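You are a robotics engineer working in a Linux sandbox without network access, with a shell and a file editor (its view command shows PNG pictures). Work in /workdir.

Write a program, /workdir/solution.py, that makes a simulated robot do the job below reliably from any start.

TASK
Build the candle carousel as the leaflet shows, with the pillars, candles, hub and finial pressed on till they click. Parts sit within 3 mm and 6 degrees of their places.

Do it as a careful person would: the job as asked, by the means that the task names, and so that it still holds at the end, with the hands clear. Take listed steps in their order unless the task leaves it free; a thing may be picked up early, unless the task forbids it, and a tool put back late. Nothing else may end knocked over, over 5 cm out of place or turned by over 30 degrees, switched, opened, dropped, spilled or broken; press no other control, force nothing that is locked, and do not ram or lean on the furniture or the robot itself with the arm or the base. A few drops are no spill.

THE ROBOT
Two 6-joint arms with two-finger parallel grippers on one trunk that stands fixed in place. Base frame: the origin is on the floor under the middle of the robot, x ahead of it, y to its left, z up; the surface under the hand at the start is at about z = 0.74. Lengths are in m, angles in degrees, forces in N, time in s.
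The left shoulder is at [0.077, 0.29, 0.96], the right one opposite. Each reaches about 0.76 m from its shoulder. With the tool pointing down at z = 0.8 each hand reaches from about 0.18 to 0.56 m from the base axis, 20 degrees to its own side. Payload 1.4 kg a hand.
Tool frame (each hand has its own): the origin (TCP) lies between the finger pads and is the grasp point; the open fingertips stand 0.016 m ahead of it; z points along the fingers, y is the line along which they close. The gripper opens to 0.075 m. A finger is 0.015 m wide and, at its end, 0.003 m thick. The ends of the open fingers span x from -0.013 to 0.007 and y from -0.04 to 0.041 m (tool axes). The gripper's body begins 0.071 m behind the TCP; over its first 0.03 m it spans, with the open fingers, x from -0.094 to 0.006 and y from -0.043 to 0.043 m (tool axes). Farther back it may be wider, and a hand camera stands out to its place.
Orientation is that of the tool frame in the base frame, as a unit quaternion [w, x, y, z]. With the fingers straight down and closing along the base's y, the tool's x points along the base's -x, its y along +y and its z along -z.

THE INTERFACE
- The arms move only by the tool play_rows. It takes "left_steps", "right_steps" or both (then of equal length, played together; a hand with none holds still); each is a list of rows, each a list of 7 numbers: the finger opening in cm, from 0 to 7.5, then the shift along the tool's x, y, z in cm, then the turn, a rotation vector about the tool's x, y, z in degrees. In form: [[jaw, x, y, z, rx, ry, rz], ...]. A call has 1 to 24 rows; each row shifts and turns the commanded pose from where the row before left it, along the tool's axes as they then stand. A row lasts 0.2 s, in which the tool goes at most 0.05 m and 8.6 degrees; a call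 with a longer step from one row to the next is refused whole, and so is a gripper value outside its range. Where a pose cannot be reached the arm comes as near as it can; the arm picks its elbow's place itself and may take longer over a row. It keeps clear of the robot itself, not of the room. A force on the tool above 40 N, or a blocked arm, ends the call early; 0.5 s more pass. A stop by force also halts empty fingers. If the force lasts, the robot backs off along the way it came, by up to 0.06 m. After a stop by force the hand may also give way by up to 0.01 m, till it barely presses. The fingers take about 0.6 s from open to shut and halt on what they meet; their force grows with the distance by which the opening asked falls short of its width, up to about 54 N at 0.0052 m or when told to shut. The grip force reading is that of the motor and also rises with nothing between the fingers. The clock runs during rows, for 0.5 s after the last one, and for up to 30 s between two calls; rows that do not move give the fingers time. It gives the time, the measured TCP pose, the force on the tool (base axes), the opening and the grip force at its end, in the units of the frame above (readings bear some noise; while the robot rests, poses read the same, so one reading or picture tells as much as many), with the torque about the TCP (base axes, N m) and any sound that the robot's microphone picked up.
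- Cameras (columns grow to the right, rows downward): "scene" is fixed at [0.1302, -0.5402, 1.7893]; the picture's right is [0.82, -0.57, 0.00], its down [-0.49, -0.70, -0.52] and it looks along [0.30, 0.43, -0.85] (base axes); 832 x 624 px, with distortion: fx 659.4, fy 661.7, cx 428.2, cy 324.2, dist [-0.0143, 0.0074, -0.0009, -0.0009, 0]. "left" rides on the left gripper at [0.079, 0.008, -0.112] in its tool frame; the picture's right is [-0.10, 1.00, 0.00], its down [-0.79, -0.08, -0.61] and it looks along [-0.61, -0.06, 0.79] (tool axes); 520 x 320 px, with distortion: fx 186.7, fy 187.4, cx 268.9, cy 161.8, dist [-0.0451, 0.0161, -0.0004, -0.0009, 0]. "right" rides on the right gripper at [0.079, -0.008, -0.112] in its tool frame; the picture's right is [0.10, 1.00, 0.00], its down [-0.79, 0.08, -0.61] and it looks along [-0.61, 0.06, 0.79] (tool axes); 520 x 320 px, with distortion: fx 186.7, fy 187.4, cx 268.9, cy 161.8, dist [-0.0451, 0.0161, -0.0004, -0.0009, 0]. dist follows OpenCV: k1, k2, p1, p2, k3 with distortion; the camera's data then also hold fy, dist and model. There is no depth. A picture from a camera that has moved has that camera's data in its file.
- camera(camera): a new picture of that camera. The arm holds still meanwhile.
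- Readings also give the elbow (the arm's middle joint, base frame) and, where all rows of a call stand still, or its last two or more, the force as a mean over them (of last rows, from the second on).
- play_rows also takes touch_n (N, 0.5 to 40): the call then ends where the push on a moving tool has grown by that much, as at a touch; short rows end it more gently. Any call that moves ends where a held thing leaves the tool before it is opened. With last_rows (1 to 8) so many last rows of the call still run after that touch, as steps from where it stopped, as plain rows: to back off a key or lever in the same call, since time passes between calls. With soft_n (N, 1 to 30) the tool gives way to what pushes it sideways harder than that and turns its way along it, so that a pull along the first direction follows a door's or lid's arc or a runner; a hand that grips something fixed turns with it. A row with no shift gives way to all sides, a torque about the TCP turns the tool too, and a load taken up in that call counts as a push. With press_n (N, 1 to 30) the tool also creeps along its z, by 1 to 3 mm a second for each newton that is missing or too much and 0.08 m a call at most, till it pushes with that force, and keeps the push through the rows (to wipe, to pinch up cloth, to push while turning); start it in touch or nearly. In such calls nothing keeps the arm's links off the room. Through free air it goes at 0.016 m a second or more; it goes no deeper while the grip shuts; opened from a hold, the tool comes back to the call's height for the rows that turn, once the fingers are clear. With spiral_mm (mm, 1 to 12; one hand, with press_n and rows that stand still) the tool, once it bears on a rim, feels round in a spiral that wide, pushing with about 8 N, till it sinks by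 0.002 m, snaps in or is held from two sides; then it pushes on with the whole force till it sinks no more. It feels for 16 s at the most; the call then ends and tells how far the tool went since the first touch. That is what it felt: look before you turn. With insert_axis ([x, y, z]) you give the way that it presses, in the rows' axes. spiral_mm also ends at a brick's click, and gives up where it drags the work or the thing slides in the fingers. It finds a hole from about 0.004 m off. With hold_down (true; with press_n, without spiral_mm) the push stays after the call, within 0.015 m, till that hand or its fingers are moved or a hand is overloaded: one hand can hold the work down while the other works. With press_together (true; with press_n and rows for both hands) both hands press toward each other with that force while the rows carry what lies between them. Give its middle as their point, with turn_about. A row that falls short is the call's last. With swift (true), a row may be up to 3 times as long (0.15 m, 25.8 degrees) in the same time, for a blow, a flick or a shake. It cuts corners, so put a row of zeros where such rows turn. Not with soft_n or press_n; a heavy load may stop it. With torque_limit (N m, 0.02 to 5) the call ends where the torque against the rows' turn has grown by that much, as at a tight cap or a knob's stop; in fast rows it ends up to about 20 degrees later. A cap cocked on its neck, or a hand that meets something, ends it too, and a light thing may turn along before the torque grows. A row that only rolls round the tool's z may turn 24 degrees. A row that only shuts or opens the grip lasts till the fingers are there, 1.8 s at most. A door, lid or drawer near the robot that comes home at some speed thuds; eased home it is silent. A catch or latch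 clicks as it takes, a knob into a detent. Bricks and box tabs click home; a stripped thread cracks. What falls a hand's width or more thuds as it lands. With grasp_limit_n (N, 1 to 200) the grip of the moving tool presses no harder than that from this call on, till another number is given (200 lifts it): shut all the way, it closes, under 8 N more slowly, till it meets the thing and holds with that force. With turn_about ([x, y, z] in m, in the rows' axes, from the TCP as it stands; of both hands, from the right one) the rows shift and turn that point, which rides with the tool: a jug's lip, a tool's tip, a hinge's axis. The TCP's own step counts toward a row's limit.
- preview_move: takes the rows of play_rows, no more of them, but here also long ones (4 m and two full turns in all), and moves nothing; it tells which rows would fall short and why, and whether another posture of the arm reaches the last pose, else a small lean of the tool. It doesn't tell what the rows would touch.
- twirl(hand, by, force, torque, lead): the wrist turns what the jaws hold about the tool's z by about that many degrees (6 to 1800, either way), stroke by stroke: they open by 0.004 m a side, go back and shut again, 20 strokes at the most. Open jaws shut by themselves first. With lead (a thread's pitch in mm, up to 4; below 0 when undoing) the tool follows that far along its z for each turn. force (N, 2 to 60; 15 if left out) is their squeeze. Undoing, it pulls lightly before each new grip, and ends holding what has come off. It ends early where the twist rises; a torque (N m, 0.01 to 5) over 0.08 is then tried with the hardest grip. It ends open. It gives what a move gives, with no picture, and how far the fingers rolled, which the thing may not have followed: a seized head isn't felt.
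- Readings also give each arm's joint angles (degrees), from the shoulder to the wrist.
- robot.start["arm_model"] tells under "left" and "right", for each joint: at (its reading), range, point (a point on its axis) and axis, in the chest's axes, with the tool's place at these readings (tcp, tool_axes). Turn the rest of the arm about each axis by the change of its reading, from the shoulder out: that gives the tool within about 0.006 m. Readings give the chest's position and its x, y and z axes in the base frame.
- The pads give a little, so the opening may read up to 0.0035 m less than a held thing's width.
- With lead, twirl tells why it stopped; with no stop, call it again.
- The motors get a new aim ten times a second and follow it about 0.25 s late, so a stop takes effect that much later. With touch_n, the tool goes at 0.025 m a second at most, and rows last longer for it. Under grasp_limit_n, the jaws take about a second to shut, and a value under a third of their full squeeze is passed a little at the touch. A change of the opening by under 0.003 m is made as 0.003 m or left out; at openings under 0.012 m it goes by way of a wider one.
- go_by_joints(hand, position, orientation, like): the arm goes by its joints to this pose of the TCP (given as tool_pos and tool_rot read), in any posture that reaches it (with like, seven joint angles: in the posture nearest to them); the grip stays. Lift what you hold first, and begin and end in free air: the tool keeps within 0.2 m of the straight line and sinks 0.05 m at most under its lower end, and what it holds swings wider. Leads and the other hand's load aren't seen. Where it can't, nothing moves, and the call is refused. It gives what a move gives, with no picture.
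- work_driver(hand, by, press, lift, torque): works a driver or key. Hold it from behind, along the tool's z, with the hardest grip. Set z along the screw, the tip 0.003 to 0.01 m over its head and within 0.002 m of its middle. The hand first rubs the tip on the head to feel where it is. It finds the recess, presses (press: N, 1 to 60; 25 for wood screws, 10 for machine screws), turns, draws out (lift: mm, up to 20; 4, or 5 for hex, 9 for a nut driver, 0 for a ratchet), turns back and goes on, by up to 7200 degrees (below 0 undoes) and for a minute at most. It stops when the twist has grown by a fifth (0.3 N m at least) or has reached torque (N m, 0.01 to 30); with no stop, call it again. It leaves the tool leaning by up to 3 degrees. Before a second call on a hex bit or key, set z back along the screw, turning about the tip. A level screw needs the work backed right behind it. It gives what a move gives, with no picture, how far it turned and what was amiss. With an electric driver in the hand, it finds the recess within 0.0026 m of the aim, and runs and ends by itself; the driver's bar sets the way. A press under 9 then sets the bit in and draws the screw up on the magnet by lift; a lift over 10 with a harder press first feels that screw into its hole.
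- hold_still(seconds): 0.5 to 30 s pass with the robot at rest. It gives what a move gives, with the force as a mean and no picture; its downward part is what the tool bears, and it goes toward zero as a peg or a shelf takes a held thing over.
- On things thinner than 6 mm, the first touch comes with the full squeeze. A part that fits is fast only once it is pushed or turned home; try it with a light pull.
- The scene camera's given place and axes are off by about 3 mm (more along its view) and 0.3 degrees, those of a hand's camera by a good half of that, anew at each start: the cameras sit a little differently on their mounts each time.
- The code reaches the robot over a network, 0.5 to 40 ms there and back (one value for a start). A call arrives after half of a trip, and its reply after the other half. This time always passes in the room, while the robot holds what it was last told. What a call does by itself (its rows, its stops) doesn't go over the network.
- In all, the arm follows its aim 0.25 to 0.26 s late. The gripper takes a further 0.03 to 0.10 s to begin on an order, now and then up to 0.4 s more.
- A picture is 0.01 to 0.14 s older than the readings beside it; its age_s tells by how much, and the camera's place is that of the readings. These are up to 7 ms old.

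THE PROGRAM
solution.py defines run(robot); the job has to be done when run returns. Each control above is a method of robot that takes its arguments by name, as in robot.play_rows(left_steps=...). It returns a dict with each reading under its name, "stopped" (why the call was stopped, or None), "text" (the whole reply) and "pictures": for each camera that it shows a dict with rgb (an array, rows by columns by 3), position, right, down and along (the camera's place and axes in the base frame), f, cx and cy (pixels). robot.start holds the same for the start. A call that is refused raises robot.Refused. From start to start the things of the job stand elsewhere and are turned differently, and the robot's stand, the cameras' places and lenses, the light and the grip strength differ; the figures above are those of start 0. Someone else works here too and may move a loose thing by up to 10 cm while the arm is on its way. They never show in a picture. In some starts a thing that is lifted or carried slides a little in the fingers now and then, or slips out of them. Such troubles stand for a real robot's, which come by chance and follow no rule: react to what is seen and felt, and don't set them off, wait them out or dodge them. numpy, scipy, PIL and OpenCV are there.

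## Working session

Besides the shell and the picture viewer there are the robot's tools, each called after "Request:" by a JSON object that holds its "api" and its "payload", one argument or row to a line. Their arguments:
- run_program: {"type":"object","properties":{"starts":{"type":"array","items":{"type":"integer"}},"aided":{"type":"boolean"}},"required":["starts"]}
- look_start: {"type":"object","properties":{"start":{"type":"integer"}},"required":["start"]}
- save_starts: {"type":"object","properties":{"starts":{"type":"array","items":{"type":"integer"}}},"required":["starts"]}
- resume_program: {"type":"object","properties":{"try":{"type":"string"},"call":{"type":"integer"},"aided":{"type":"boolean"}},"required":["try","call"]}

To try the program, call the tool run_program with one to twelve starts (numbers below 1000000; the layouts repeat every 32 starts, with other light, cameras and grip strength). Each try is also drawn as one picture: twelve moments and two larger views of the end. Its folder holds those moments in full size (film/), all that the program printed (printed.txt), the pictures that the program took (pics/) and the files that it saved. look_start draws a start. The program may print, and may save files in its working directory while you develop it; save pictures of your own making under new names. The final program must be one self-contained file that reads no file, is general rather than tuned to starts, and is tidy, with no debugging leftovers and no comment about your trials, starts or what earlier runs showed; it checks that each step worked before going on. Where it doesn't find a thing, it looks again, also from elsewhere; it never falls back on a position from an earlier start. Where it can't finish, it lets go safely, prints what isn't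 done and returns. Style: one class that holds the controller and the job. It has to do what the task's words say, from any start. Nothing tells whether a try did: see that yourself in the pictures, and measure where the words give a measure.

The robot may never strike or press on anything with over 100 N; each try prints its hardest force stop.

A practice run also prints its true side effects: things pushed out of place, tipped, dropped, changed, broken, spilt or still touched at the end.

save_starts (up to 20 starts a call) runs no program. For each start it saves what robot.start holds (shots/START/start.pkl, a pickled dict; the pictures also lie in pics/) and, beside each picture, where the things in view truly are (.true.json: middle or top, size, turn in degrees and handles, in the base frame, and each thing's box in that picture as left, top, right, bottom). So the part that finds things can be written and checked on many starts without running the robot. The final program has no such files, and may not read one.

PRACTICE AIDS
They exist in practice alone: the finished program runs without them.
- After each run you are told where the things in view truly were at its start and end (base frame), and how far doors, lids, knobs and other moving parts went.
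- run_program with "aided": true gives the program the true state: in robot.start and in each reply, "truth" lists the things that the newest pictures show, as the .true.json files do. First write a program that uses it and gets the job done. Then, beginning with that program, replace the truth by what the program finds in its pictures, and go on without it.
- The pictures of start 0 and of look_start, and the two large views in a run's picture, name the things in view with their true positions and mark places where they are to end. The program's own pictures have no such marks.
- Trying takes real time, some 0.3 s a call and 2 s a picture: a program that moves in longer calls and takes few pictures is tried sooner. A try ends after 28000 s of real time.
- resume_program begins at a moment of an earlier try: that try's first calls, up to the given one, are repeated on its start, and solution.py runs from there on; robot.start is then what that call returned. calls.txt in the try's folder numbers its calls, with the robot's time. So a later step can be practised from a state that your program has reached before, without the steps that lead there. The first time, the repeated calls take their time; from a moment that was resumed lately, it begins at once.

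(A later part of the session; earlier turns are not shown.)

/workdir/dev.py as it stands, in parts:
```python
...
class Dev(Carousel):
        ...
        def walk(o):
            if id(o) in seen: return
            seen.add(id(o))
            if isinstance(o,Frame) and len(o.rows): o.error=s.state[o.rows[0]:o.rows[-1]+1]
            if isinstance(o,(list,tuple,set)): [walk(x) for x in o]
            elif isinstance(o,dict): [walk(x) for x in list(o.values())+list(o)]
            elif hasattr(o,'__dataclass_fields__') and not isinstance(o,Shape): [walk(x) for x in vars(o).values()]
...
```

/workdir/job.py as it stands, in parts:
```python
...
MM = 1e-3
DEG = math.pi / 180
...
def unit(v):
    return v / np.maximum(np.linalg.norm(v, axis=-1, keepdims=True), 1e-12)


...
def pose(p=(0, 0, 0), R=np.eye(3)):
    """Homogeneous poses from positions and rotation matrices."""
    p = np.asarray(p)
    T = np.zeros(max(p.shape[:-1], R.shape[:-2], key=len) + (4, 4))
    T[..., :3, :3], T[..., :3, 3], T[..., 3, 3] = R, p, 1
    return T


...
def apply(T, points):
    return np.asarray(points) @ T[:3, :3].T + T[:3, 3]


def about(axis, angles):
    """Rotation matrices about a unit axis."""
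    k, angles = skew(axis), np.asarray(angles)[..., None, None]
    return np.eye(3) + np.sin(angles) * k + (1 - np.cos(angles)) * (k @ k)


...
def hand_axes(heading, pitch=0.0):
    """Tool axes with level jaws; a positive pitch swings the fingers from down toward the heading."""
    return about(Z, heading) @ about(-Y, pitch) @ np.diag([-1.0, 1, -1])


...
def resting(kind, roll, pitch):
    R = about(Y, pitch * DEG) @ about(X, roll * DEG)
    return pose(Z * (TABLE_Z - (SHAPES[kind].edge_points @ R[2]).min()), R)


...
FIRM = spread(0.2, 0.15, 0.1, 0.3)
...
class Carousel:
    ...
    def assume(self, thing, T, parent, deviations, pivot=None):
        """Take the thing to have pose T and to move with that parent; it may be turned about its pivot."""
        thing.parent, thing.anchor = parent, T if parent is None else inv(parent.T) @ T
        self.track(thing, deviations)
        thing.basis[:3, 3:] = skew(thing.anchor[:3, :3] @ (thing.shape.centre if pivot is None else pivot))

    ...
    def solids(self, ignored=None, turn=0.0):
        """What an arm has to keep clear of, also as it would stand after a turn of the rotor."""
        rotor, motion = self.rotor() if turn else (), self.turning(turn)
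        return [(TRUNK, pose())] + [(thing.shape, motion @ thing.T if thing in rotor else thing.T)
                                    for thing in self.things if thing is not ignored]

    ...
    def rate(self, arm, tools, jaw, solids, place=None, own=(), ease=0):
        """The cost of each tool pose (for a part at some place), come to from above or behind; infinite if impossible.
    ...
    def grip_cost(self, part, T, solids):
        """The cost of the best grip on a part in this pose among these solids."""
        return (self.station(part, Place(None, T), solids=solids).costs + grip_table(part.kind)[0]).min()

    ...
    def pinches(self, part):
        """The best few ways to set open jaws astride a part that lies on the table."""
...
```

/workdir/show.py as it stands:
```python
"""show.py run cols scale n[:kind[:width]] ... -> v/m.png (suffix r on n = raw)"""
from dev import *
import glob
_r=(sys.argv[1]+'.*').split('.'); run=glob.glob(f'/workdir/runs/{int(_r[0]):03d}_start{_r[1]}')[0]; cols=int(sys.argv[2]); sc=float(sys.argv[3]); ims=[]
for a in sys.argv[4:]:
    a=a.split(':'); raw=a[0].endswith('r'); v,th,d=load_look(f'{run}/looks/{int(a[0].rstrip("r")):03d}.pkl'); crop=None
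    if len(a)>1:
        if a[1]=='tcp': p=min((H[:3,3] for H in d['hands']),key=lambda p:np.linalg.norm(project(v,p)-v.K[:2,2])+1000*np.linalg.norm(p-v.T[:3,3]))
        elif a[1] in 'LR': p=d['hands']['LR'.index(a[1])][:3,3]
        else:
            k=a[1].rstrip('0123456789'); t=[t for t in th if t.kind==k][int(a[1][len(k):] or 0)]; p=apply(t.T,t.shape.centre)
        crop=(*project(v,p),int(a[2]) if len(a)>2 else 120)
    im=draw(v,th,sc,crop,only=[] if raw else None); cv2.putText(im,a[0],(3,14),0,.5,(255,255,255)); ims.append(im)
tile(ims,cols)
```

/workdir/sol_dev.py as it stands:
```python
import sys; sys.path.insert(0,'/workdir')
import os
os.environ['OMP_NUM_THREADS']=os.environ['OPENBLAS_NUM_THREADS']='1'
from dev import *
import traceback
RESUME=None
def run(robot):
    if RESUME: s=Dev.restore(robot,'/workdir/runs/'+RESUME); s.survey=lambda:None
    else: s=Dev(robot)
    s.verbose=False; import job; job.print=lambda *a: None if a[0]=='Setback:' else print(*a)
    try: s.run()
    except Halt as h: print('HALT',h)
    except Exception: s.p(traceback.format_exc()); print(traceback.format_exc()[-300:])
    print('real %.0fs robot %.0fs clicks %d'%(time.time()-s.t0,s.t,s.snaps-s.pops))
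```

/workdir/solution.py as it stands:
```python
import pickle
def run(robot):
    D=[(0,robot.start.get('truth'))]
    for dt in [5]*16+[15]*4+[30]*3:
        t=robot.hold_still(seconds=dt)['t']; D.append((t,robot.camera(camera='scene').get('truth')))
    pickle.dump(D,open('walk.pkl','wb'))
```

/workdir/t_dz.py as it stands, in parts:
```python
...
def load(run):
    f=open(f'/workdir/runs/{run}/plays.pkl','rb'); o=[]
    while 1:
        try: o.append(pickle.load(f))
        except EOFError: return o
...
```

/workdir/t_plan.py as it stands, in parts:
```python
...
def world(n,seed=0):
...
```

Request:
{"api": "run_program", "payload": {
  "starts": [33,34,35,36,39,41,47,49,51,56,57,62],
  "aided": true
}}

```text
start 33: the program ran to its end; ended at 242 s after 46 calls; force stops 0; side effects: none; picture: runs/048_start33/film.png
truly, at the start (base frame, m): carousel base middle [0.461, 0.112, 0.756], turned -83.0 degrees; turntable middle [0.363, -0.421, 0.83], turned 88.0 degrees; fir tree middle [0.464, -0.14, 0.771], turned 153.0 degrees; fir tree middle [0.223, -0.295, 0.771], turned 89.0 degrees; fir tree middle [0.376, -0.248, 0.751], turned -176.0 degrees; three-armed yoke middle [0.627, -0.282, 0.752], turned 162.0 degrees; vane middle [0.299, 0.591, 0.747], turned -157.0 degrees; vane middle [0.34, 0.39, 0.767], turned 0.0 degrees; vane middle [0.201, 0.334, 0.747], turned -81.0 degrees; vane middle [0.575, 0.587, 0.747], turned 144.0 degrees; vane middle [0.601, 0.389, 0.747], turned 17.0 degrees; vane middle [0.49, 0.315, 0.767], turned 0.0 degrees; pillar middle [0.386, -0.059, 0.825], turned -88.0 degrees; candle middle [0.331, -0.061, 0.783], turned -88.0 degrees; pillar middle [0.387, -0.111, 0.825], turned -88.0 degrees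; candle middle [0.332, -0.113, 0.783], turned -88.0 degrees
truly, at the end (base frame, m): carousel base middle [0.461, 0.112, 0.756], turned -83.0 degrees; turntable middle [0.363, -0.421, 0.83], turned 88.0 degrees; fir tree middle [0.464, -0.14, 0.771], turned 153.0 degrees; fir tree middle [0.223, -0.295, 0.771], turned 89.0 degrees; fir tree middle [0.376, -0.248, 0.751], turned -176.0 degrees; three-armed yoke middle [0.627, -0.282, 0.752], turned 162.0 degrees; vane middle [0.202, 0.639, 0.744], turned -66.0 degrees; vane middle [0.34, 0.39, 0.767], turned 0.0 degrees; vane middle [0.195, 0.334, 0.744], turned -74.0 degrees; vane middle [0.453, 0.59, 0.747], turned 40.0 degrees; vane middle [0.601, 0.389, 0.747], turned 17.0 degrees; vane middle [0.49, 0.315, 0.767], turned 0.0 degrees; pillar middle [0.386, -0.059, 0.825], turned -88.0 degrees; candle middle [0.331, -0.061, 0.783], turned -88.0 degrees; pillar middle [0.387, -0.111, 0.825], turned -88.0 degrees; candle middle [0.332, -0.113, 0.783], turned -88.0 degrees

start 34: the program ran to its end; ended at 244 s after 46 calls; force stops 0; side effects: none; picture: runs/048_start34/film.png
truly, at the start (base frame, m): carousel base middle [0.484, 0.085, 0.756], turned -93.0 degrees; turntable middle [0.371, -0.399, 0.83], turned 169.0 degrees; fir tree middle [0.481, -0.083, 0.771], turned -109.0 degrees; fir tree middle [0.296, -0.286, 0.771], turned 3.0 degrees; fir tree middle [0.267, -0.195, 0.771], turned 130.0 degrees; three-armed yoke middle [0.623, -0.345, 0.752], turned -58.0 degrees; vane middle [0.365, 0.554, 0.747], turned -17.0 degrees; vane middle [0.371, 0.385, 0.767], turned -3.0 degrees; vane middle [0.367, 0.31, 0.767], turned -3.0 degrees; vane middle [0.595, 0.542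, 0.747], turned 72.0 degrees; vane middle [0.602, 0.296, 0.747], turned -146.0 degrees; vane middle [0.59, 0.387, 0.747], turned -134.0 degrees; pillar middle [0.423, -0.078, 0.825], turned -90.0 degrees; candle middle [0.368, -0.078, 0.783], turned -90.0 degrees; pillar middle [0.423, -0.13, 0.825], turned -90.0 degrees; candle middle [0.368, -0.13, 0.783], turned -90.0 degrees
truly, at the end (base frame, m): carousel base middle [0.484, 0.085, 0.756], turned -93.0 degrees; turntable middle [0.371, -0.399, 0.83], turned 169.0 degrees; fir tree middle [0.481, -0.083, 0.771], turned -109.0 degrees; fir tree middle [0.296, -0.286, 0.771], turned 3.0 degrees; fir tree middle [0.267, -0.195, 0.771], turned 130.0 degrees; three-armed yoke middle [0.623, -0.345, 0.752], turned -58.0 degrees; vane middle [0.361, 0.515, 0.747], turned 12.0 degrees; vane middle [0.371, 0.385, 0.767], turned -3.0 degrees; vane middle [0.367, 0.31, 0.767], turned -3.0 degrees; vane middle [0.595, 0.542, 0.747], turned 72.0 degrees; vane middle [0.579, 0.32, 0.747], turned -121.0 degrees; vane middle [0.59, 0.387, 0.747], turned -134.0 degrees; pillar middle [0.423, -0.078, 0.825], turned -90.0 degrees; candle middle [0.368, -0.078, 0.783], turned -90.0 degrees; pillar middle [0.423, -0.13, 0.825], turned -90.0 degrees; candle middle [0.368, -0.13, 0.783], turned -90.0 degrees

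start 35: the program ran to its end; ended at 243 s after 46 calls; force stops 0; side effects: none; picture: runs/048_start35/film.png
truly, at the start (base frame, m): carousel base middle [0.561, 0.004, 0.756], turned -88.0 degrees; turntable middle [0.413, -0.47, 0.83], turned 81.0 degrees; fir tree middle [0.56, -0.161, 0.771], turned 166.0 degrees; fir tree middle [0.619, -0.203, 0.771], turned -131.0 degrees; fir tree middle [0.311, -0.231, 0.771], turned -164.0 degrees; three-armed yoke middle [0.668, -0.379, 0.752], turned -84.0 degrees; vane middle [0.446, 0.421, 0.751], turned 84.0 degrees; vane middle [0.345, 0.231, 0.747], turned 107.0 degrees; vane middle [0.44, 0.215, 0.767], turned 0.0 degrees; vane middle [0.59, 0.365, 0.767], turned 0.0 degrees; vane middle [0.711, 0.232, 0.747], turned 56.0 degrees; vane middle [0.718, 0.464, 0.747], turned 130.0 degrees; pillar middle [0.468, -0.183, 0.825], turned -100.0 degrees; candle middle [0.414, -0.174, 0.783], turned -100.0 degrees; pillar middle [0.46, -0.235, 0.825], turned -100.0 degrees; candle middle [0.406, -0.225, 0.783], turned -100.0 degrees
truly, at the end (base frame, m): carousel base middle [0.561, 0.004, 0.756], turned -88.0 degrees; turntable middle [0.413, -0.47, 0.83], turned 81.0 degrees; fir tree middle [0.56, -0.161, 0.771], turned 166.0 degrees; fir tree middle [0.619, -0.203, 0.771], turned -131.0 degrees; fir tree middle [0.311, -0.231, 0.771], turned -164.0 degrees; three-armed yoke middle [0.668, -0.379, 0.752], turned -84.0 degrees; vane middle [0.446, 0.421, 0.751], turned 84.0 degrees; vane middle [0.345, 0.231, 0.747], turned 107.0 degrees; vane middle [0.44, 0.215, 0.767], turned 0.0 degrees; vane middle [0.59, 0.365, 0.767], turned 0.0 degrees; vane middle [0.768, 0.37, 0.747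], turned -93.0 degrees; vane middle [0.718, 0.464, 0.747], turned 130.0 degrees; pillar middle [0.468, -0.183, 0.825], turned -100.0 degrees; candle middle [0.414, -0.174, 0.783], turned -100.0 degrees; pillar middle [0.46, -0.235, 0.825], turned -100.0 degrees; candle middle [0.406, -0.225, 0.783], turned -100.0 degrees

start 36: the program ran to its end; ended at 243 s after 46 calls; force stops 0; side effects: none; picture: runs/048_start36/film.png
truly, at the start (base frame, m): carousel base middle [0.505, 0.009, 0.756], turned -95.0 degrees; turntable middle [0.433, -0.53, 0.83], turned -122.0 degrees; fir tree middle [0.638, -0.242, 0.771], turned 84.0 degrees; fir tree middle [0.355, -0.104, 0.752], turned 1.0 degrees; fir tree middle [0.319, -0.215, 0.771], turned 107.0 degrees; three-armed yoke middle [0.651, -0.385, 0.752], turned -78.0 degrees; vane middle [0.342, 0.392, 0.755], turned -64.0 degrees; vane middle [0.44, 0.29, 0.767], turned 0.0 degrees; vane middle [0.44, 0.215, 0.767], turned 0.0 degrees; vane middle [0.431, 0.429, 0.751], turned 80.0 degrees; vane middle [0.755, 0.37, 0.747], turned 43.0 degrees; vane middle [0.681, 0.059, 0.747], turned -83.0 degrees; pillar middle [0.473, -0.178, 0.825], turned -90.0 degrees; candle middle [0.418, -0.178, 0.783], turned -90.0 degrees; pillar middle [0.473, -0.23, 0.825], turned -90.0 degrees; candle middle [0.418, -0.23, 0.783], turned -90.0 degrees
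truly, at the end (base frame, m): carousel base middle [0.505, 0.009, 0.756], turned -95.0 degrees; turntable middle [0.433, -0.53, 0.83], turned -122.0 degrees; fir tree middle [0.638, -0.242, 0.771], turned 84.0 degrees; fir tree middle [0.355, -0.104, 0.752], turned 1.0 degrees; fir tree middle [0.319, -0.215, 0.771], turned 107.0 degrees; three-armed yoke middle [0.651, -0.385, 0.752], turned -78.0 degrees; vane middle [0.342, 0.392, 0.755], turned -64.0 degrees; vane middle [0.44, 0.29, 0.767], turned 0.0 degrees; vane middle [0.44, 0.215, 0.767], turned 0.0 degrees; vane middle [0.431, 0.429, 0.751], turned 80.0 degrees; vane middle [0.755, 0.37, 0.747], turned 43.0 degrees; vane middle [0.681, 0.059, 0.747], turned -83.0 degrees; pillar middle [0.473, -0.178, 0.825], turned -90.0 degrees; candle middle [0.418, -0.178, 0.783], turned -90.0 degrees; pillar middle [0.473, -0.23, 0.825], turned -90.0 degrees; candle middle [0.418, -0.23, 0.783], turned -90.0 degrees

start 39: the program ran to its end; ended at 242 s after 46 calls; force stops 0; side effects: none; picture: runs/048_start39/film.png
truly, at the start (base frame, m): carousel base middle [0.492, 0.049, 0.756], turned -88.0 degrees; turntable middle [0.387, -0.48, 0.83], turned -69.0 degrees; fir tree middle [0.26, -0.092, 0.771], turned -124.0 degrees; fir tree middle [0.302, -0.183, 0.771], turned 175.0 degrees; fir tree middle [0.277, -0.342, 0.771], turned 134.0 degrees; three-armed yoke middle [0.609, -0.287, 0.752], turned 87.0 degrees; vane middle [0.353, 0.507, 0.747], turned -77.0 degrees; vane middle [0.295, 0.265, 0.754], turned -58.0 degrees; vane middle [0.297, 0.443, 0.747], turned 102.0 degrees; vane middle [0.56, 0.501, 0.747], turned 81.0 degrees; vane middle [0.54, 0.34, 0.767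], turned 0.0 degrees; vane middle [0.631, 0.238, 0.747], turned 26.0 degrees; pillar middle [0.447, -0.128, 0.825], turned -84.0 degrees; candle middle [0.392, -0.133, 0.783], turned -84.0 degrees; pillar middle [0.452, -0.18, 0.825], turned -84.0 degrees; candle middle [0.397, -0.185, 0.783], turned -84.0 degrees
truly, at the end (base frame, m): carousel base middle [0.492, 0.049, 0.756], turned -88.0 degrees; turntable middle [0.387, -0.48, 0.83], turned -69.0 degrees; fir tree middle [0.26, -0.092, 0.771], turned -124.0 degrees; fir tree middle [0.302, -0.183, 0.771], turned 175.0 degrees; fir tree middle [0.277, -0.342, 0.771], turned 134.0 degrees; three-armed yoke middle [0.609, -0.287, 0.752], turned 87.0 degrees; vane middle [0.333, 0.501, 0.747], turned -61.0 degrees; vane middle [0.295, 0.265, 0.754], turned -58.0 degrees; vane middle [0.297, 0.443, 0.747], turned 102.0 degrees; vane middle [0.56, 0.501, 0.747], turned 81.0 degrees; vane middle [0.54, 0.34, 0.767], turned 0.0 degrees; vane middle [0.631, 0.238, 0.747], turned 26.0 degrees; pillar middle [0.447, -0.128, 0.825], turned -84.0 degrees; candle middle [0.392, -0.133, 0.783], turned -84.0 degrees; pillar middle [0.452, -0.18, 0.825], turned -84.0 degrees; candle middle [0.397, -0.185, 0.783], turned -84.0 degrees

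start 41: the program ran to its end; ended at 244 s after 46 calls; force stops 0; side effects: none; picture: runs/048_start41/film.png
truly, at the start (base frame, m): carousel base middle [0.514, 0.035, 0.756], turned -95.0 degrees; turntable middle [0.413, -0.467, 0.838], turned -63.0 degrees; fir tree middle [0.568, -0.164, 0.771], turned 24.0 degrees; fir tree middle [0.304, -0.32, 0.751], turned 176.0 degrees; fir tree middle [0.614, -0.175, 0.771], turned -170.0 degrees; three-armed yoke middle [0.629, -0.374, 0.752], turned -6.0 degrees; vane middle [0.451, 0.411, 0.767], turned -3.0 degrees; vane middle [0.448, 0.336, 0.767], turned -3.0 degrees; vane middle [0.352, 0.272, 0.747], turned 108.0 degrees; vane middle [0.648, 0.468, 0.747], turned 14.0 degrees; vane middle [0.484, 0.543, 0.747], turned -63.0 degrees; vane middle [0.656, 0.246, 0.747], turned -159.0 degrees; pillar middle [0.457, -0.153, 0.825], turned -98.0 degrees; candle middle [0.403, -0.146, 0.783], turned -98.0 degrees; pillar middle [0.45, -0.205, 0.825], turned -98.0 degrees; candle middle [0.396, -0.198, 0.783], turned -98.0 degrees
truly, at the end (base frame, m): carousel base middle [0.514, 0.035, 0.756], turned -95.0 degrees; turntable middle [0.413, -0.467, 0.838], turned -63.0 degrees; fir tree middle [0.568, -0.164, 0.771], turned 24.0 degrees; fir tree middle [0.304, -0.32, 0.751], turned 176.0 degrees; fir tree middle [0.614, -0.175, 0.771], turned -170.0 degrees; three-armed yoke middle [0.629, -0.374, 0.752], turned -6.0 degrees; vane middle [0.451, 0.411, 0.767], turned -3.0 degrees; vane middle [0.448, 0.336, 0.767], turned -3.0 degrees; vane middle [0.357, 0.274, 0.747], turned 112.0 degrees; vane middle [0.772, 0.422, 0.747], turned 132.0 degrees; vane middle [0.484,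 0.543, 0.747], turned -63.0 degrees; vane middle [0.581, 0.3, 0.747], turned -86.0 degrees; pillar middle [0.457, -0.153, 0.825], turned -98.0 degrees; candle middle [0.403, -0.146, 0.783], turned -98.0 degrees; pillar middle [0.45, -0.205, 0.825], turned -98.0 degrees; candle middle [0.396, -0.198, 0.783], turned -98.0 degrees

start 47: the program ran to its end; ended at 243 s after 46 calls; force stops 0; side effects: none; picture: runs/048_start47/film.png
truly, at the start (base frame, m): carousel base middle [0.461, -0.043, 0.756], turned 91.0 degrees; turntable middle [0.293, -0.572, 0.83], turned -85.0 degrees; fir tree middle [0.484, -0.192, 0.771], turned -116.0 degrees; fir tree middle [0.459, -0.262, 0.771], turned 64.0 degrees; fir tree middle [0.383, -0.348, 0.771], turned 161.0 degrees; three-armed yoke middle [0.509, -0.44, 0.752], turned -83.0 degrees; vane middle [0.374, 0.307, 0.752], turned -111.0 degrees; vane middle [0.347, 0.449, 0.747], turned 154.0 degrees; vane middle [0.264, 0.041, 0.747], turned 136.0 degrees; vane middle [0.608, 0.356, 0.747], turned -106.0 degrees; vane middle [0.49, 0.24, 0.767], turned 0.0 degrees; vane middle [0.628, 0.138, 0.747], turned 17.0 degrees; pillar middle [0.402, -0.206, 0.825], turned -90.0 degrees; candle middle [0.347, -0.206, 0.783], turned -90.0 degrees; pillar middle [0.402, -0.258, 0.825], turned -90.0 degrees; candle middle [0.347, -0.258, 0.783], turned -90.0 degrees
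truly, at the end (base frame, m): carousel base middle [0.461, -0.043, 0.756], turned 91.0 degrees; turntable middle [0.293, -0.572, 0.83], turned -85.0 degrees; fir tree middle [0.484, -0.192, 0.771], turned -116.0 degrees; fir tree middle [0.459, -0.262, 0.771], turned 64.0 degrees; fir tree middle [0.383, -0.348, 0.771], turned 161.0 degrees; three-armed yoke middle [0.509, -0.44, 0.752], turned -83.0 degrees; vane middle [0.374, 0.307, 0.752], turned -111.0 degrees; vane middle [0.347, 0.449, 0.747], turned 154.0 degrees; vane middle [0.264, 0.041, 0.747], turned 136.0 degrees; vane middle [0.513, 0.318, 0.747], turned -24.0 degrees; vane middle [0.49, 0.24, 0.767], turned 0.0 degrees; vane middle [0.628, 0.138, 0.747], turned 17.0 degrees; pillar middle [0.402, -0.206, 0.825], turned -90.0 degrees; candle middle [0.347, -0.206, 0.783], turned -90.0 degrees; pillar middle [0.402, -0.258, 0.825], turned -90.0 degrees; candle middle [0.347, -0.258, 0.783], turned -90.0 degrees

start 49: the program ran to its end; ended at 244 s after 46 calls; force stops 0; side effects: none; picture: runs/048_start49/film.png
truly, at the start (base frame, m): carousel base middle [0.47, 0.096, 0.756], turned -94.0 degrees; turntable middle [0.388, -0.373, 0.83], turned 156.0 degrees; fir tree middle [0.26, -0.034, 0.771], turned -55.0 degrees; fir tree middle [0.268, -0.095, 0.771], turned 60.0 degrees; fir tree middle [0.488, -0.065, 0.771], turned 45.0 degrees; three-armed yoke middle [0.619, -0.224, 0.752], turned -39.0 degrees; vane middle [0.269, 0.393, 0.747], turned 120.0 degrees; vane middle [0.417, 0.573, 0.747], turned -173.0 degrees; vane middle [0.429, 0.294, 0.751], turned -105.0 degrees; vane middle [0.635, 0.53, 0.747], turned 20.0 degrees; vane middle [0.54, 0.39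, 0.767], turned 0.0 degrees; vane middle [0.563, 0.3, 0.747], turned -136.0 degrees; pillar middle [0.423, -0.078, 0.825], turned -90.0 degrees; candle middle [0.368, -0.078, 0.783], turned -90.0 degrees; pillar middle [0.423, -0.13, 0.825], turned -90.0 degrees; candle middle [0.368, -0.13, 0.783], turned -90.0 degrees
truly, at the end (base frame, m): carousel base middle [0.47, 0.096, 0.756], turned -94.0 degrees; turntable middle [0.388, -0.373, 0.83], turned 156.0 degrees; fir tree middle [0.26, -0.034, 0.771], turned -55.0 degrees; fir tree middle [0.268, -0.095, 0.771], turned 60.0 degrees; fir tree middle [0.488, -0.065, 0.771], turned 45.0 degrees; three-armed yoke middle [0.619, -0.224, 0.752], turned -39.0 degrees; vane middle [0.269, 0.393, 0.747], turned 120.0 degrees; vane middle [0.417, 0.573, 0.747], turned -173.0 degrees; vane middle [0.429, 0.294, 0.751], turned -105.0 degrees; vane middle [0.635, 0.53, 0.747], turned 20.0 degrees; vane middle [0.54, 0.39, 0.767], turned 0.0 degrees; vane middle [0.563, 0.3, 0.747], turned -136.0 degrees; pillar middle [0.423, -0.078, 0.825], turned -90.0 degrees; candle middle [0.368, -0.078, 0.783], turned -90.0 degrees; pillar middle [0.423, -0.13, 0.825], turned -90.0 degrees; candle middle [0.368, -0.13, 0.783], turned -90.0 degrees

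start 51: the program ran to its end; ended at 243 s after 46 calls; force stops 0; side effects: none; picture: runs/048_start51/film.png
truly, at the start (base frame, m): carousel base middle [0.559, -0.004, 0.756], turned -96.0 degrees; turntable middle [0.443, -0.436, 0.844], turned -126.0 degrees; fir tree middle [0.365, -0.119, 0.771], turned -95.0 degrees; fir tree middle [0.321, -0.035, 0.771], turned -122.0 degrees; fir tree middle [0.577, -0.16, 0.771], turned -178.0 degrees; three-armed yoke middle [0.646, -0.403, 0.752], turned -105.0 degrees; vane middle [0.44, 0.365, 0.767], turned 0.0 degrees; vane middle [0.444, 0.251, 0.755], turned 82.0 degrees; vane middle [0.316, 0.194, 0.747], turned -87.0 degrees; vane middle [0.455, 0.485, 0.747], turned 136.0 degrees; vane middle [0.698, 0.362, 0.747], turned 11.0 degrees; vane middle [0.63, 0.208, 0.747], turned -151.0 degrees; pillar middle [0.475, -0.176, 0.825], turned -87.0 degrees; candle middle [0.42, -0.179, 0.783], turned -87.0 degrees; pillar middle [0.478, -0.228, 0.825], turned -87.0 degrees; candle middle [0.423, -0.231, 0.783], turned -87.0 degrees
truly, at the end (base frame, m): carousel base middle [0.559, -0.004, 0.756], turned -96.0 degrees; turntable middle [0.443, -0.436, 0.844], turned -126.0 degrees; fir tree middle [0.365, -0.119, 0.771], turned -95.0 degrees; fir tree middle [0.321, -0.035, 0.771], turned -122.0 degrees; fir tree middle [0.577, -0.16, 0.771], turned -178.0 degrees; three-armed yoke middle [0.646, -0.403, 0.752], turned -105.0 degrees; vane middle [0.44, 0.365, 0.767], turned 0.0 degrees; vane middle [0.444, 0.251, 0.755], turned 82.0 degrees; vane middle [0.316, 0.194, 0.747], turned -87.0 degrees; vane middle [0.455, 0.485, 0.747], turned 136.0 degrees; vane middle [0.776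, 0.295, 0.747], turned 95.0 degrees; vane middle [0.63, 0.208, 0.747], turned -151.0 degrees; pillar middle [0.475, -0.176, 0.825], turned -87.0 degrees; candle middle [0.42, -0.179, 0.783], turned -87.0 degrees; pillar middle [0.478, -0.228, 0.825], turned -87.0 degrees; candle middle [0.423, -0.231, 0.783], turned -87.0 degrees

start 56: the program ran to its end; ended at 242 s after 46 calls; force stops 0; side effects: none; picture: runs/048_start56/film.png
truly, at the start (base frame, m): carousel base middle [0.547, -0.003, 0.756], turned -83.0 degrees; turntable middle [0.483, -0.424, 0.844], turned -107.0 degrees; fir tree middle [0.681, -0.217, 0.771], turned 157.0 degrees; fir tree middle [0.322, -0.16, 0.771], turned -6.0 degrees; fir tree middle [0.322, -0.412, 0.771], turned 168.0 degrees; three-armed yoke middle [0.79, -0.352, 0.752], turned -39.0 degrees; vane middle [0.431, 0.36, 0.753], turned 77.0 degrees; vane middle [0.31, 0.207, 0.744], turned -57.0 degrees; vane middle [0.44, 0.215, 0.767], turned 0.0 degrees; vane middle [0.566, 0.484, 0.747], turned -171.0 degrees; vane middle [0.696, 0.302, 0.747], turned 29.0 degrees; vane middle [0.59, 0.215, 0.767], turned 0.0 degrees; pillar middle [0.474, -0.173, 0.825], turned -89.0 degrees; candle middle [0.419, -0.174, 0.783], turned -89.0 degrees; pillar middle [0.475, -0.225, 0.825], turned -89.0 degrees; candle middle [0.42, -0.226, 0.783], turned -89.0 degrees
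truly, at the end (base frame, m): carousel base middle [0.547, -0.003, 0.756], turned -83.0 degrees; turntable middle [0.483, -0.424, 0.844], turned -107.0 degrees; fir tree middle [0.681, -0.217, 0.771], turned 157.0 degrees; fir tree middle [0.322, -0.16, 0.771], turned -6.0 degrees; fir tree middle [0.322, -0.412, 0.771], turned 168.0 degrees; three-armed yoke middle [0.79, -0.352, 0.752], turned -39.0 degrees; vane middle [0.431, 0.36, 0.753], turned 77.0 degrees; vane middle [0.31, 0.207, 0.744], turned -57.0 degrees; vane middle [0.44, 0.215, 0.767], turned 0.0 degrees; vane middle [0.566, 0.484, 0.747], turned -171.0 degrees; vane middle [0.721, 0.272, 0.747], turned 58.0 degrees; vane middle [0.59, 0.215, 0.767], turned 0.0 degrees; pillar middle [0.474, -0.173, 0.825], turned -89.0 degrees; candle middle [0.419, -0.174, 0.783], turned -89.0 degrees; pillar middle [0.475, -0.225, 0.825], turned -89.0 degrees; candle middle [0.42, -0.226, 0.783], turned -89.0 degrees

start 57: the program ran to its end; ended at 242 s after 46 calls; force stops 0; side effects: none; picture: runs/048_start57/film.png
truly, at the start (base frame, m): carousel base middle [0.51, 0.092, 0.756], turned -89.0 degrees; turntable middle [0.458, -0.414, 0.83], turned -10.0 degrees; fir tree middle [0.532, -0.088, 0.771], turned 162.0 degrees; fir tree middle [0.318, -0.219, 0.771], turned -29.0 degrees; fir tree middle [0.326, -0.263, 0.771], turned 180.0 degrees; three-armed yoke middle [0.721, -0.209, 0.752], turned 114.0 degrees; vane middle [0.523, 0.601, 0.747], turned 103.0 degrees; vane middle [0.448, 0.373, 0.767], turned -2.0 degrees; vane middle [0.445, 0.298, 0.767], turned -2.0 degrees; vane middle [0.734, 0.453, 0.747], turned 25.0 degrees; vane middle [0.645, 0.221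, 0.747], turned -78.0 degrees; vane middle [0.636, 0.339, 0.747], turned -24.0 degrees; pillar middle [0.446, -0.065, 0.825], turned -88.0 degrees; candle middle [0.391, -0.067, 0.783], turned -88.0 degrees; pillar middle [0.448, -0.117, 0.825], turned -88.0 degrees; candle middle [0.393, -0.118, 0.783], turned -88.0 degrees
truly, at the end (base frame, m): carousel base middle [0.51, 0.092, 0.756], turned -89.0 degrees; turntable middle [0.458, -0.414, 0.83], turned -10.0 degrees; fir tree middle [0.532, -0.088, 0.771], turned 162.0 degrees; fir tree middle [0.318, -0.219, 0.771], turned -29.0 degrees; fir tree middle [0.326, -0.263, 0.771], turned 180.0 degrees; three-armed yoke middle [0.721, -0.209, 0.752], turned 114.0 degrees; vane middle [0.523, 0.601, 0.747], turned 103.0 degrees; vane middle [0.448, 0.373, 0.767], turned -2.0 degrees; vane middle [0.445, 0.298, 0.767], turned -2.0 degrees; vane middle [0.807, 0.405, 0.747], turned 94.0 degrees; vane middle [0.594, 0.19, 0.747], turned -33.0 degrees; vane middle [0.637, 0.264, 0.747], turned 33.0 degrees; pillar middle [0.446, -0.065, 0.825], turned -88.0 degrees; candle middle [0.391, -0.067, 0.783], turned -88.0 degrees; pillar middle [0.448, -0.117, 0.825], turned -88.0 degrees; candle middle [0.393, -0.118, 0.783], turned -88.0 degrees

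start 62: the program ran to its end; ended at 243 s after 46 calls; force stops 0; side effects: none; picture: runs/048_start62/film.png
truly, at the start (base frame, m): carousel base middle [0.55, -0.003, 0.756], turned -88.0 degrees; turntable middle [0.404, -0.506, 0.838], turned 38.0 degrees; fir tree middle [0.369, -0.144, 0.771], turned -71.0 degrees; fir tree middle [0.62, -0.203, 0.771], turned 158.0 degrees; fir tree middle [0.313, -0.269, 0.771], turned 166.0 degrees; three-armed yoke middle [0.664, -0.361, 0.752], turned 18.0 degrees; vane middle [0.462, 0.386, 0.752], turned -28.0 degrees; vane middle [0.44, 0.29, 0.767], turned 0.0 degrees; vane middle [0.44, 0.215, 0.767], turned 0.0 degrees; vane middle [0.76, 0.288, 0.747], turned -13.0 degrees; vane middle [0.59, 0.29, 0.767], turned 0.0 degrees; vane middle [0.613, 0.19, 0.747], turned -69.0 degrees; pillar middle [0.516, -0.186, 0.825], turned -92.0 degrees; candle middle [0.461, -0.185, 0.783], turned -92.0 degrees; pillar middle [0.515, -0.238, 0.825], turned -92.0 degrees; candle middle [0.46, -0.237, 0.783], turned -92.0 degrees
truly, at the end (base frame, m): carousel base middle [0.55, -0.003, 0.756], turned -88.0 degrees; turntable middle [0.404, -0.506, 0.838], turned 38.0 degrees; fir tree middle [0.369, -0.144, 0.771], turned -71.0 degrees; fir tree middle [0.62, -0.203, 0.771], turned 158.0 degrees; fir tree middle [0.313, -0.269, 0.771], turned 166.0 degrees; three-armed yoke middle [0.664, -0.361, 0.752], turned 18.0 degrees; vane middle [0.462, 0.386, 0.752], turned -28.0 degrees; vane middle [0.44, 0.29, 0.767], turned 0.0 degrees; vane middle [0.44, 0.215, 0.767], turned 0.0 degrees; vane middle [0.76, 0.288, 0.747], turned -13.0 degrees; vane middle [0.59, 0.29, 0.767], turned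 0.0 degrees; vane middle [0.613, 0.19, 0.747], turned -69.0 degrees; pillar middle [0.516, -0.186, 0.825], turned -92.0 degrees; candle middle [0.461, -0.185, 0.783], turned -92.0 degrees; pillar middle [0.515, -0.238, 0.825], turned -92.0 degrees; candle middle [0.46, -0.237, 0.783], turned -92.0 degrees
```

```bash
cd /workdir && cp sol_dev.py solution.py && cat > t_walk4.py <<'E'
import pickle,glob,numpy as np
first=True
for d in sorted(glob.glob('runs/048_start*')):
    D=pickle.load(open(d+'/walk.pkl','rb'))
    if first: print([t for t in D[1][1] if 'vane' in str(t)][0]); first=False
    V=[(t,[(np.array(x['middle'][:2]),x['turn'] if 'turn' in x else x.get('turned')) for x in T if x.get('name','')=='vane']) for t,T in D]
    tr=[[(0,*v)] for v in V[0][1]]
    for t,vs in V[1:]:
        for k in tr:
            c=min(vs,key=lambda v:np.linalg.norm(v[0]-k[-1][1])+.001*abs((v[1]-k[-1][2]+180)%360-180))
            if np.linalg.norm(c[0]-k[-1][1])<.003*(t-k[-1][0])+.1: k.append((t,*c))
    for k in tr:
        y=np.unwrap([x[2] for x in k],period=360); mv=np.flatnonzero(np.abs(np.diff(y))>1.5)
        if len(mv): print(d[14:],'(%d,%d)'%tuple(k[0][1]*1000),'yaw %d->%d'%(y[0],y[-1]),'moving t %d..%d'%(k[mv[0]][0],k[mv[-1]+1][0]),'r end %d'%(np.linalg.norm(k[-1][1]-[.06,.3])*1000),np.round(np.diff(y)/np.diff([x[0] for x in k]),1)[:12])
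E
python3 t_walk4.py
```

```text
{'name': 'vane', 'centre': [0.292, 0.605, 0.747], 'size': [0.113, 0.039, 0.031], 'yaw': -145.0, 'tilt': 31, 'foot_top_z': [0.716, 0.778]}Traceback (most recent call last):
  File "/workdir/t_walk4.py", line 6, in <module>
    V=[(t,[(np.array(x['middle'][:2]),x['turn'] if 'turn' in x else x.get('turned')) for x in T if x.get('name','')=='vane']) for t,T in D]
                     ~^^^^^^^^^^
KeyError: 'middle'
```

```bash
cd /workdir && sed -i "s/np.array(x\['middle'\]\[:2\]),x\['turn'\] if 'turn' in x else x.get('turned')/np.array(x['centre'][:2]),x['yaw']/" t_walk4.py && python3 t_walk4.py
```

```text
{'name': 'vane', 'centre': [0.292, 0.605, 0.747], 'size': [0.113, 0.039, 0.031], 'yaw': -145.0, 'tilt': 31, 'foot_top_z': [0.716, 0.778]}
33 (299,591) yaw -157->-66 moving t 0..44 r end 367 [2.1 2.  2.2 2.1 2.  2.2 2.1 1.6 0.  0.  0.  0. ]
33 (201,334) yaw -81->-74 moving t 0..5 r end 139 [1.2 0.  0.  0.  0.  0.  0.  0.  0.  0.  0.  0. ]
33 (575,587) yaw 144->400 moving t 0..135 r end 488 [2.1 2.2 2.  2.1 2.2 2.  2.1 2.2 2.  2.1 2.2 2. ]
34 (365,554) yaw -17->12 moving t 0..16 r end 369 [2.1 2.1 0.9 0.  0.  0.  0.  0.  0.  0.  0.  0. ]
34 (602,296) yaw -146->-121 moving t 0..11 r end 519 [2.1 2.1 0.2 0.  0.  0.  0.  0.  0.  0.  0.  0. ]
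35 (711,232) yaw 56->267 moving t 0..104 r end 711 [2.  2.1 2.2 2.  2.1 2.  2.1 2.2 2.  2.2 2.1 2. ]
39 (353,507) yaw -77->-61 moving t 0..11 r end 339 [2.1 0.7 0.  0.  0.  0.  0.  0.  0.  0.  0.  0. ]
41 (352,272) yaw 108->112 moving t 0..5 r end 298 [0.7 0.  0.  0.  0.  0.  0.  0.  0.  0.  0.  0. ]
41 (648,468) yaw 14->132 moving t 0..55 r end 722 [2.1 2.1 2.1 2.  2.1 2.1 2.1 2.  2.1 2.1 0.  0. ]
41 (656,246) yaw -159->-86 moving t 0..39 r end 520 [2.1 2.  2.1 2.2 2.1 2.1 0.4 0.  0.  0.  0.  0. ]
47 (608,356) yaw -106->-24 moving t 0..39 r end 453 [2.1 2.  2.1 2.1 2.2 2.  2.1 0.  0.  0.  0.  0. ]
51 (698,362) yaw 11->95 moving t 0..44 r end 716 [2.  2.2 2.1 2.2 2.  2.2 2.1 0.4 0.  0.  0.  0. ]
56 (696,302) yaw 29->58 moving t 0..16 r end 661 [2.1 2.  1.1 0.  0.  0.  0.  0.  0.  0.  0.  0. ]
57 (734,453) yaw 25->94 moving t 0..33 r end 754 [2.  2.1 2.2 2.  2.1 2.  0.  0.  0.  0.  0.  0. ]
57 (645,221) yaw -78->-33 moving t 0..22 r end 545 [2.2 2.  2.2 1.8 0.  0.  0.  0.  0.  0.  0.  0. ]
57 (636,339) yaw -24->33 moving t 0..27 r end 578 [2.  2.1 2.2 2.  2.  0.  0.  0.  0.  0.  0.  0. ]
```

```bash
cd /workdir && export OMP_NUM_THREADS=1 && cat > t_far.py <<'E'
from t_plan import *
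import job
s,rng=world(0); v=[t for t in s.things if t.kind=='vane' and t.T[2,3]<.76][0]; s.things=[v]; a=s.arms[0]
def put(x,y,h):
    T=pose((0,0,0),about(Z,h*DEG))@resting('vane',-30,8); T[:2,3]+=np.array([x,y])*MM-apply(T,np.array([.052,0,0]))[:2]; s.assume(v,T,None,FIRM); return T
AX=(hand_axes(np.arange(-90,91,7.5)[:,None,None]*DEG,np.arange(30,72,2.5)[:,None]*DEG)@about(Z,np.arange(-12,12)*15*DEG)).reshape(-1,3,3)
UP=unit(AX[:,2]*(1,0,1))
for nm,x,y,h in (('9',772,422,132),('35',768,370,-93),('57',807,405,94),('16',846,394,-165),('51',776,295,95)):
    T=put(x,y,h); o=[]
    for hx in (5,25,66,80,92):
        for depth in (7,3.5,1.5):
            P=pose(np.zeros(3),AX)@pose(((1.3,0,-16)+UP*(5-depth,0,-depth))*MM); tools=pose(apply(T,np.array([hx,0,5.4])*MM))@P
            n=[np.isfinite(s.rate(a,tools,jaw,s.solids(v),own=[(v.shape,T)],ease=1)).sum() for jaw in (.026,.045,.06,.075)]
            if sum(n): o.append('x%d d%.1f %s'%(hx,depth,n))
    print(nm,'direct %.1f'%s.grip_cost(v,T,s.solids(v)),'coarse',len(s.pinches(v)),*[x.replace('np.int64','') for x in o],sep=' | ',flush=True)
E
python3 t_far.py; grep -v "DOUBT\|SIGHT" runs/047_start9/log.txt | cut -c1-100 | head -16
```

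```text
9 | direct inf | coarse | 0 | x5 d7.0 [(10), (0), (0), (0)] | x5 d3.5 [(93), (0), (0), (0)] | x5 d1.5 [(123), (0), (0), (0)] | x25 d3.5 [(16), (0), (0), (0)] | x25 d1.5 [(80), (0), (0), (0)]
35 | direct inf | coarse | 3 | x5 d7.0 [(65), (1), (0), (0)] | x5 d3.5 [(169), (2), (2), (0)] | x5 d1.5 [(228), (33), (8), (0)] | x25 d3.5 [(136), (2), (0), (0)] | x25 d1.5 [(285), (3), (0), (0)]
57 | direct 4.4 | coarse | 0 | x5 d7.0 [(6), (0), (0), (0)] | x5 d3.5 [(95), (0), (0), (0)] | x5 d1.5 [(120), (0), (0), (0)] | x25 d1.5 [(23), (0), (0), (0)]
16 | direct inf | coarse | 0
51 | direct 3.5 | coarse | 5 | x5 d7.0 [(215), (5), (0), (0)] | x5 d3.5 [(433), (4), (5), (0)] | x5 d1.5 [(474), (54), (17), (2)] | x25 d3.5 [(153), (4), (0), (0)] | x25 d1.5 [(311), (4), (0), (0)]
[16] LOOK 2 scene moved [ 0.1 -0.5  0.1  0.   0.   0. ] 1.25s vane 0.03/71 vane 0.13/91 vane 0.03/67
[22] LOOK 3 left moved [ 9.8 -8.8  1.4 -0.6 -3.2 -2.2] 1.38s vane 0.14/58 vane 0.09/67
[28] LOOK 4 left moved [-0.5 -3.9  0.3 -0.1 -0.2 -0.4] 0.59s 
[32] LOOK 5 left moved [-1.2 -1.6 -0.4 -0.4  0.1 -0.1] 0.31s 
[37] LOOK 6 left moved [-0.4  0.9 -0.5 -0.2 -0.1  0.2] 0.30s vane 0.02/68 vane 0.02/65
[44] LOOK 7 right moved [  8.9 -12.5  -4.5  -0.2   2.8   4. ] 1.15s 
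[47] LOOK 8 right moved [ 1.2 -2.9 -1.8 -0.5  0.2  0. ] 1.54s 
[50] LOOK 9 right moved [ 1.1  2.1  1.6  1.  -0.2  0.3] 0.81s 
[56] LOOK 10 right moved [ 1.7  3.6 -0.6  0.6  0.1  0.4] 0.27s 

[59] CHECKPOINT c22 call 22 real 53 robot 24
[59]    STEP turntable
[59] LOOK 11 scene moved [ 0.7 -0.3  0.3  0.   0.  -0. ] 0.80s vane 0.01/87
[59] LOOK 12 scene moved [ 0.3 -0.1  0.1  0.   0.  -0. ] 1.00s 
[59]    HARD vane [588.8 344.4 751.8] 9.816347515311726
[59]    MOVE vane left cost 9.8 from [588.8 344.4 751.8] to table [383.1 513.  752.3] grip [25.  0. 
```

```bash
cd /workdir && python3 show.py 47.21 2 1.8 20 21 22 23
```

```text
(no output)
```

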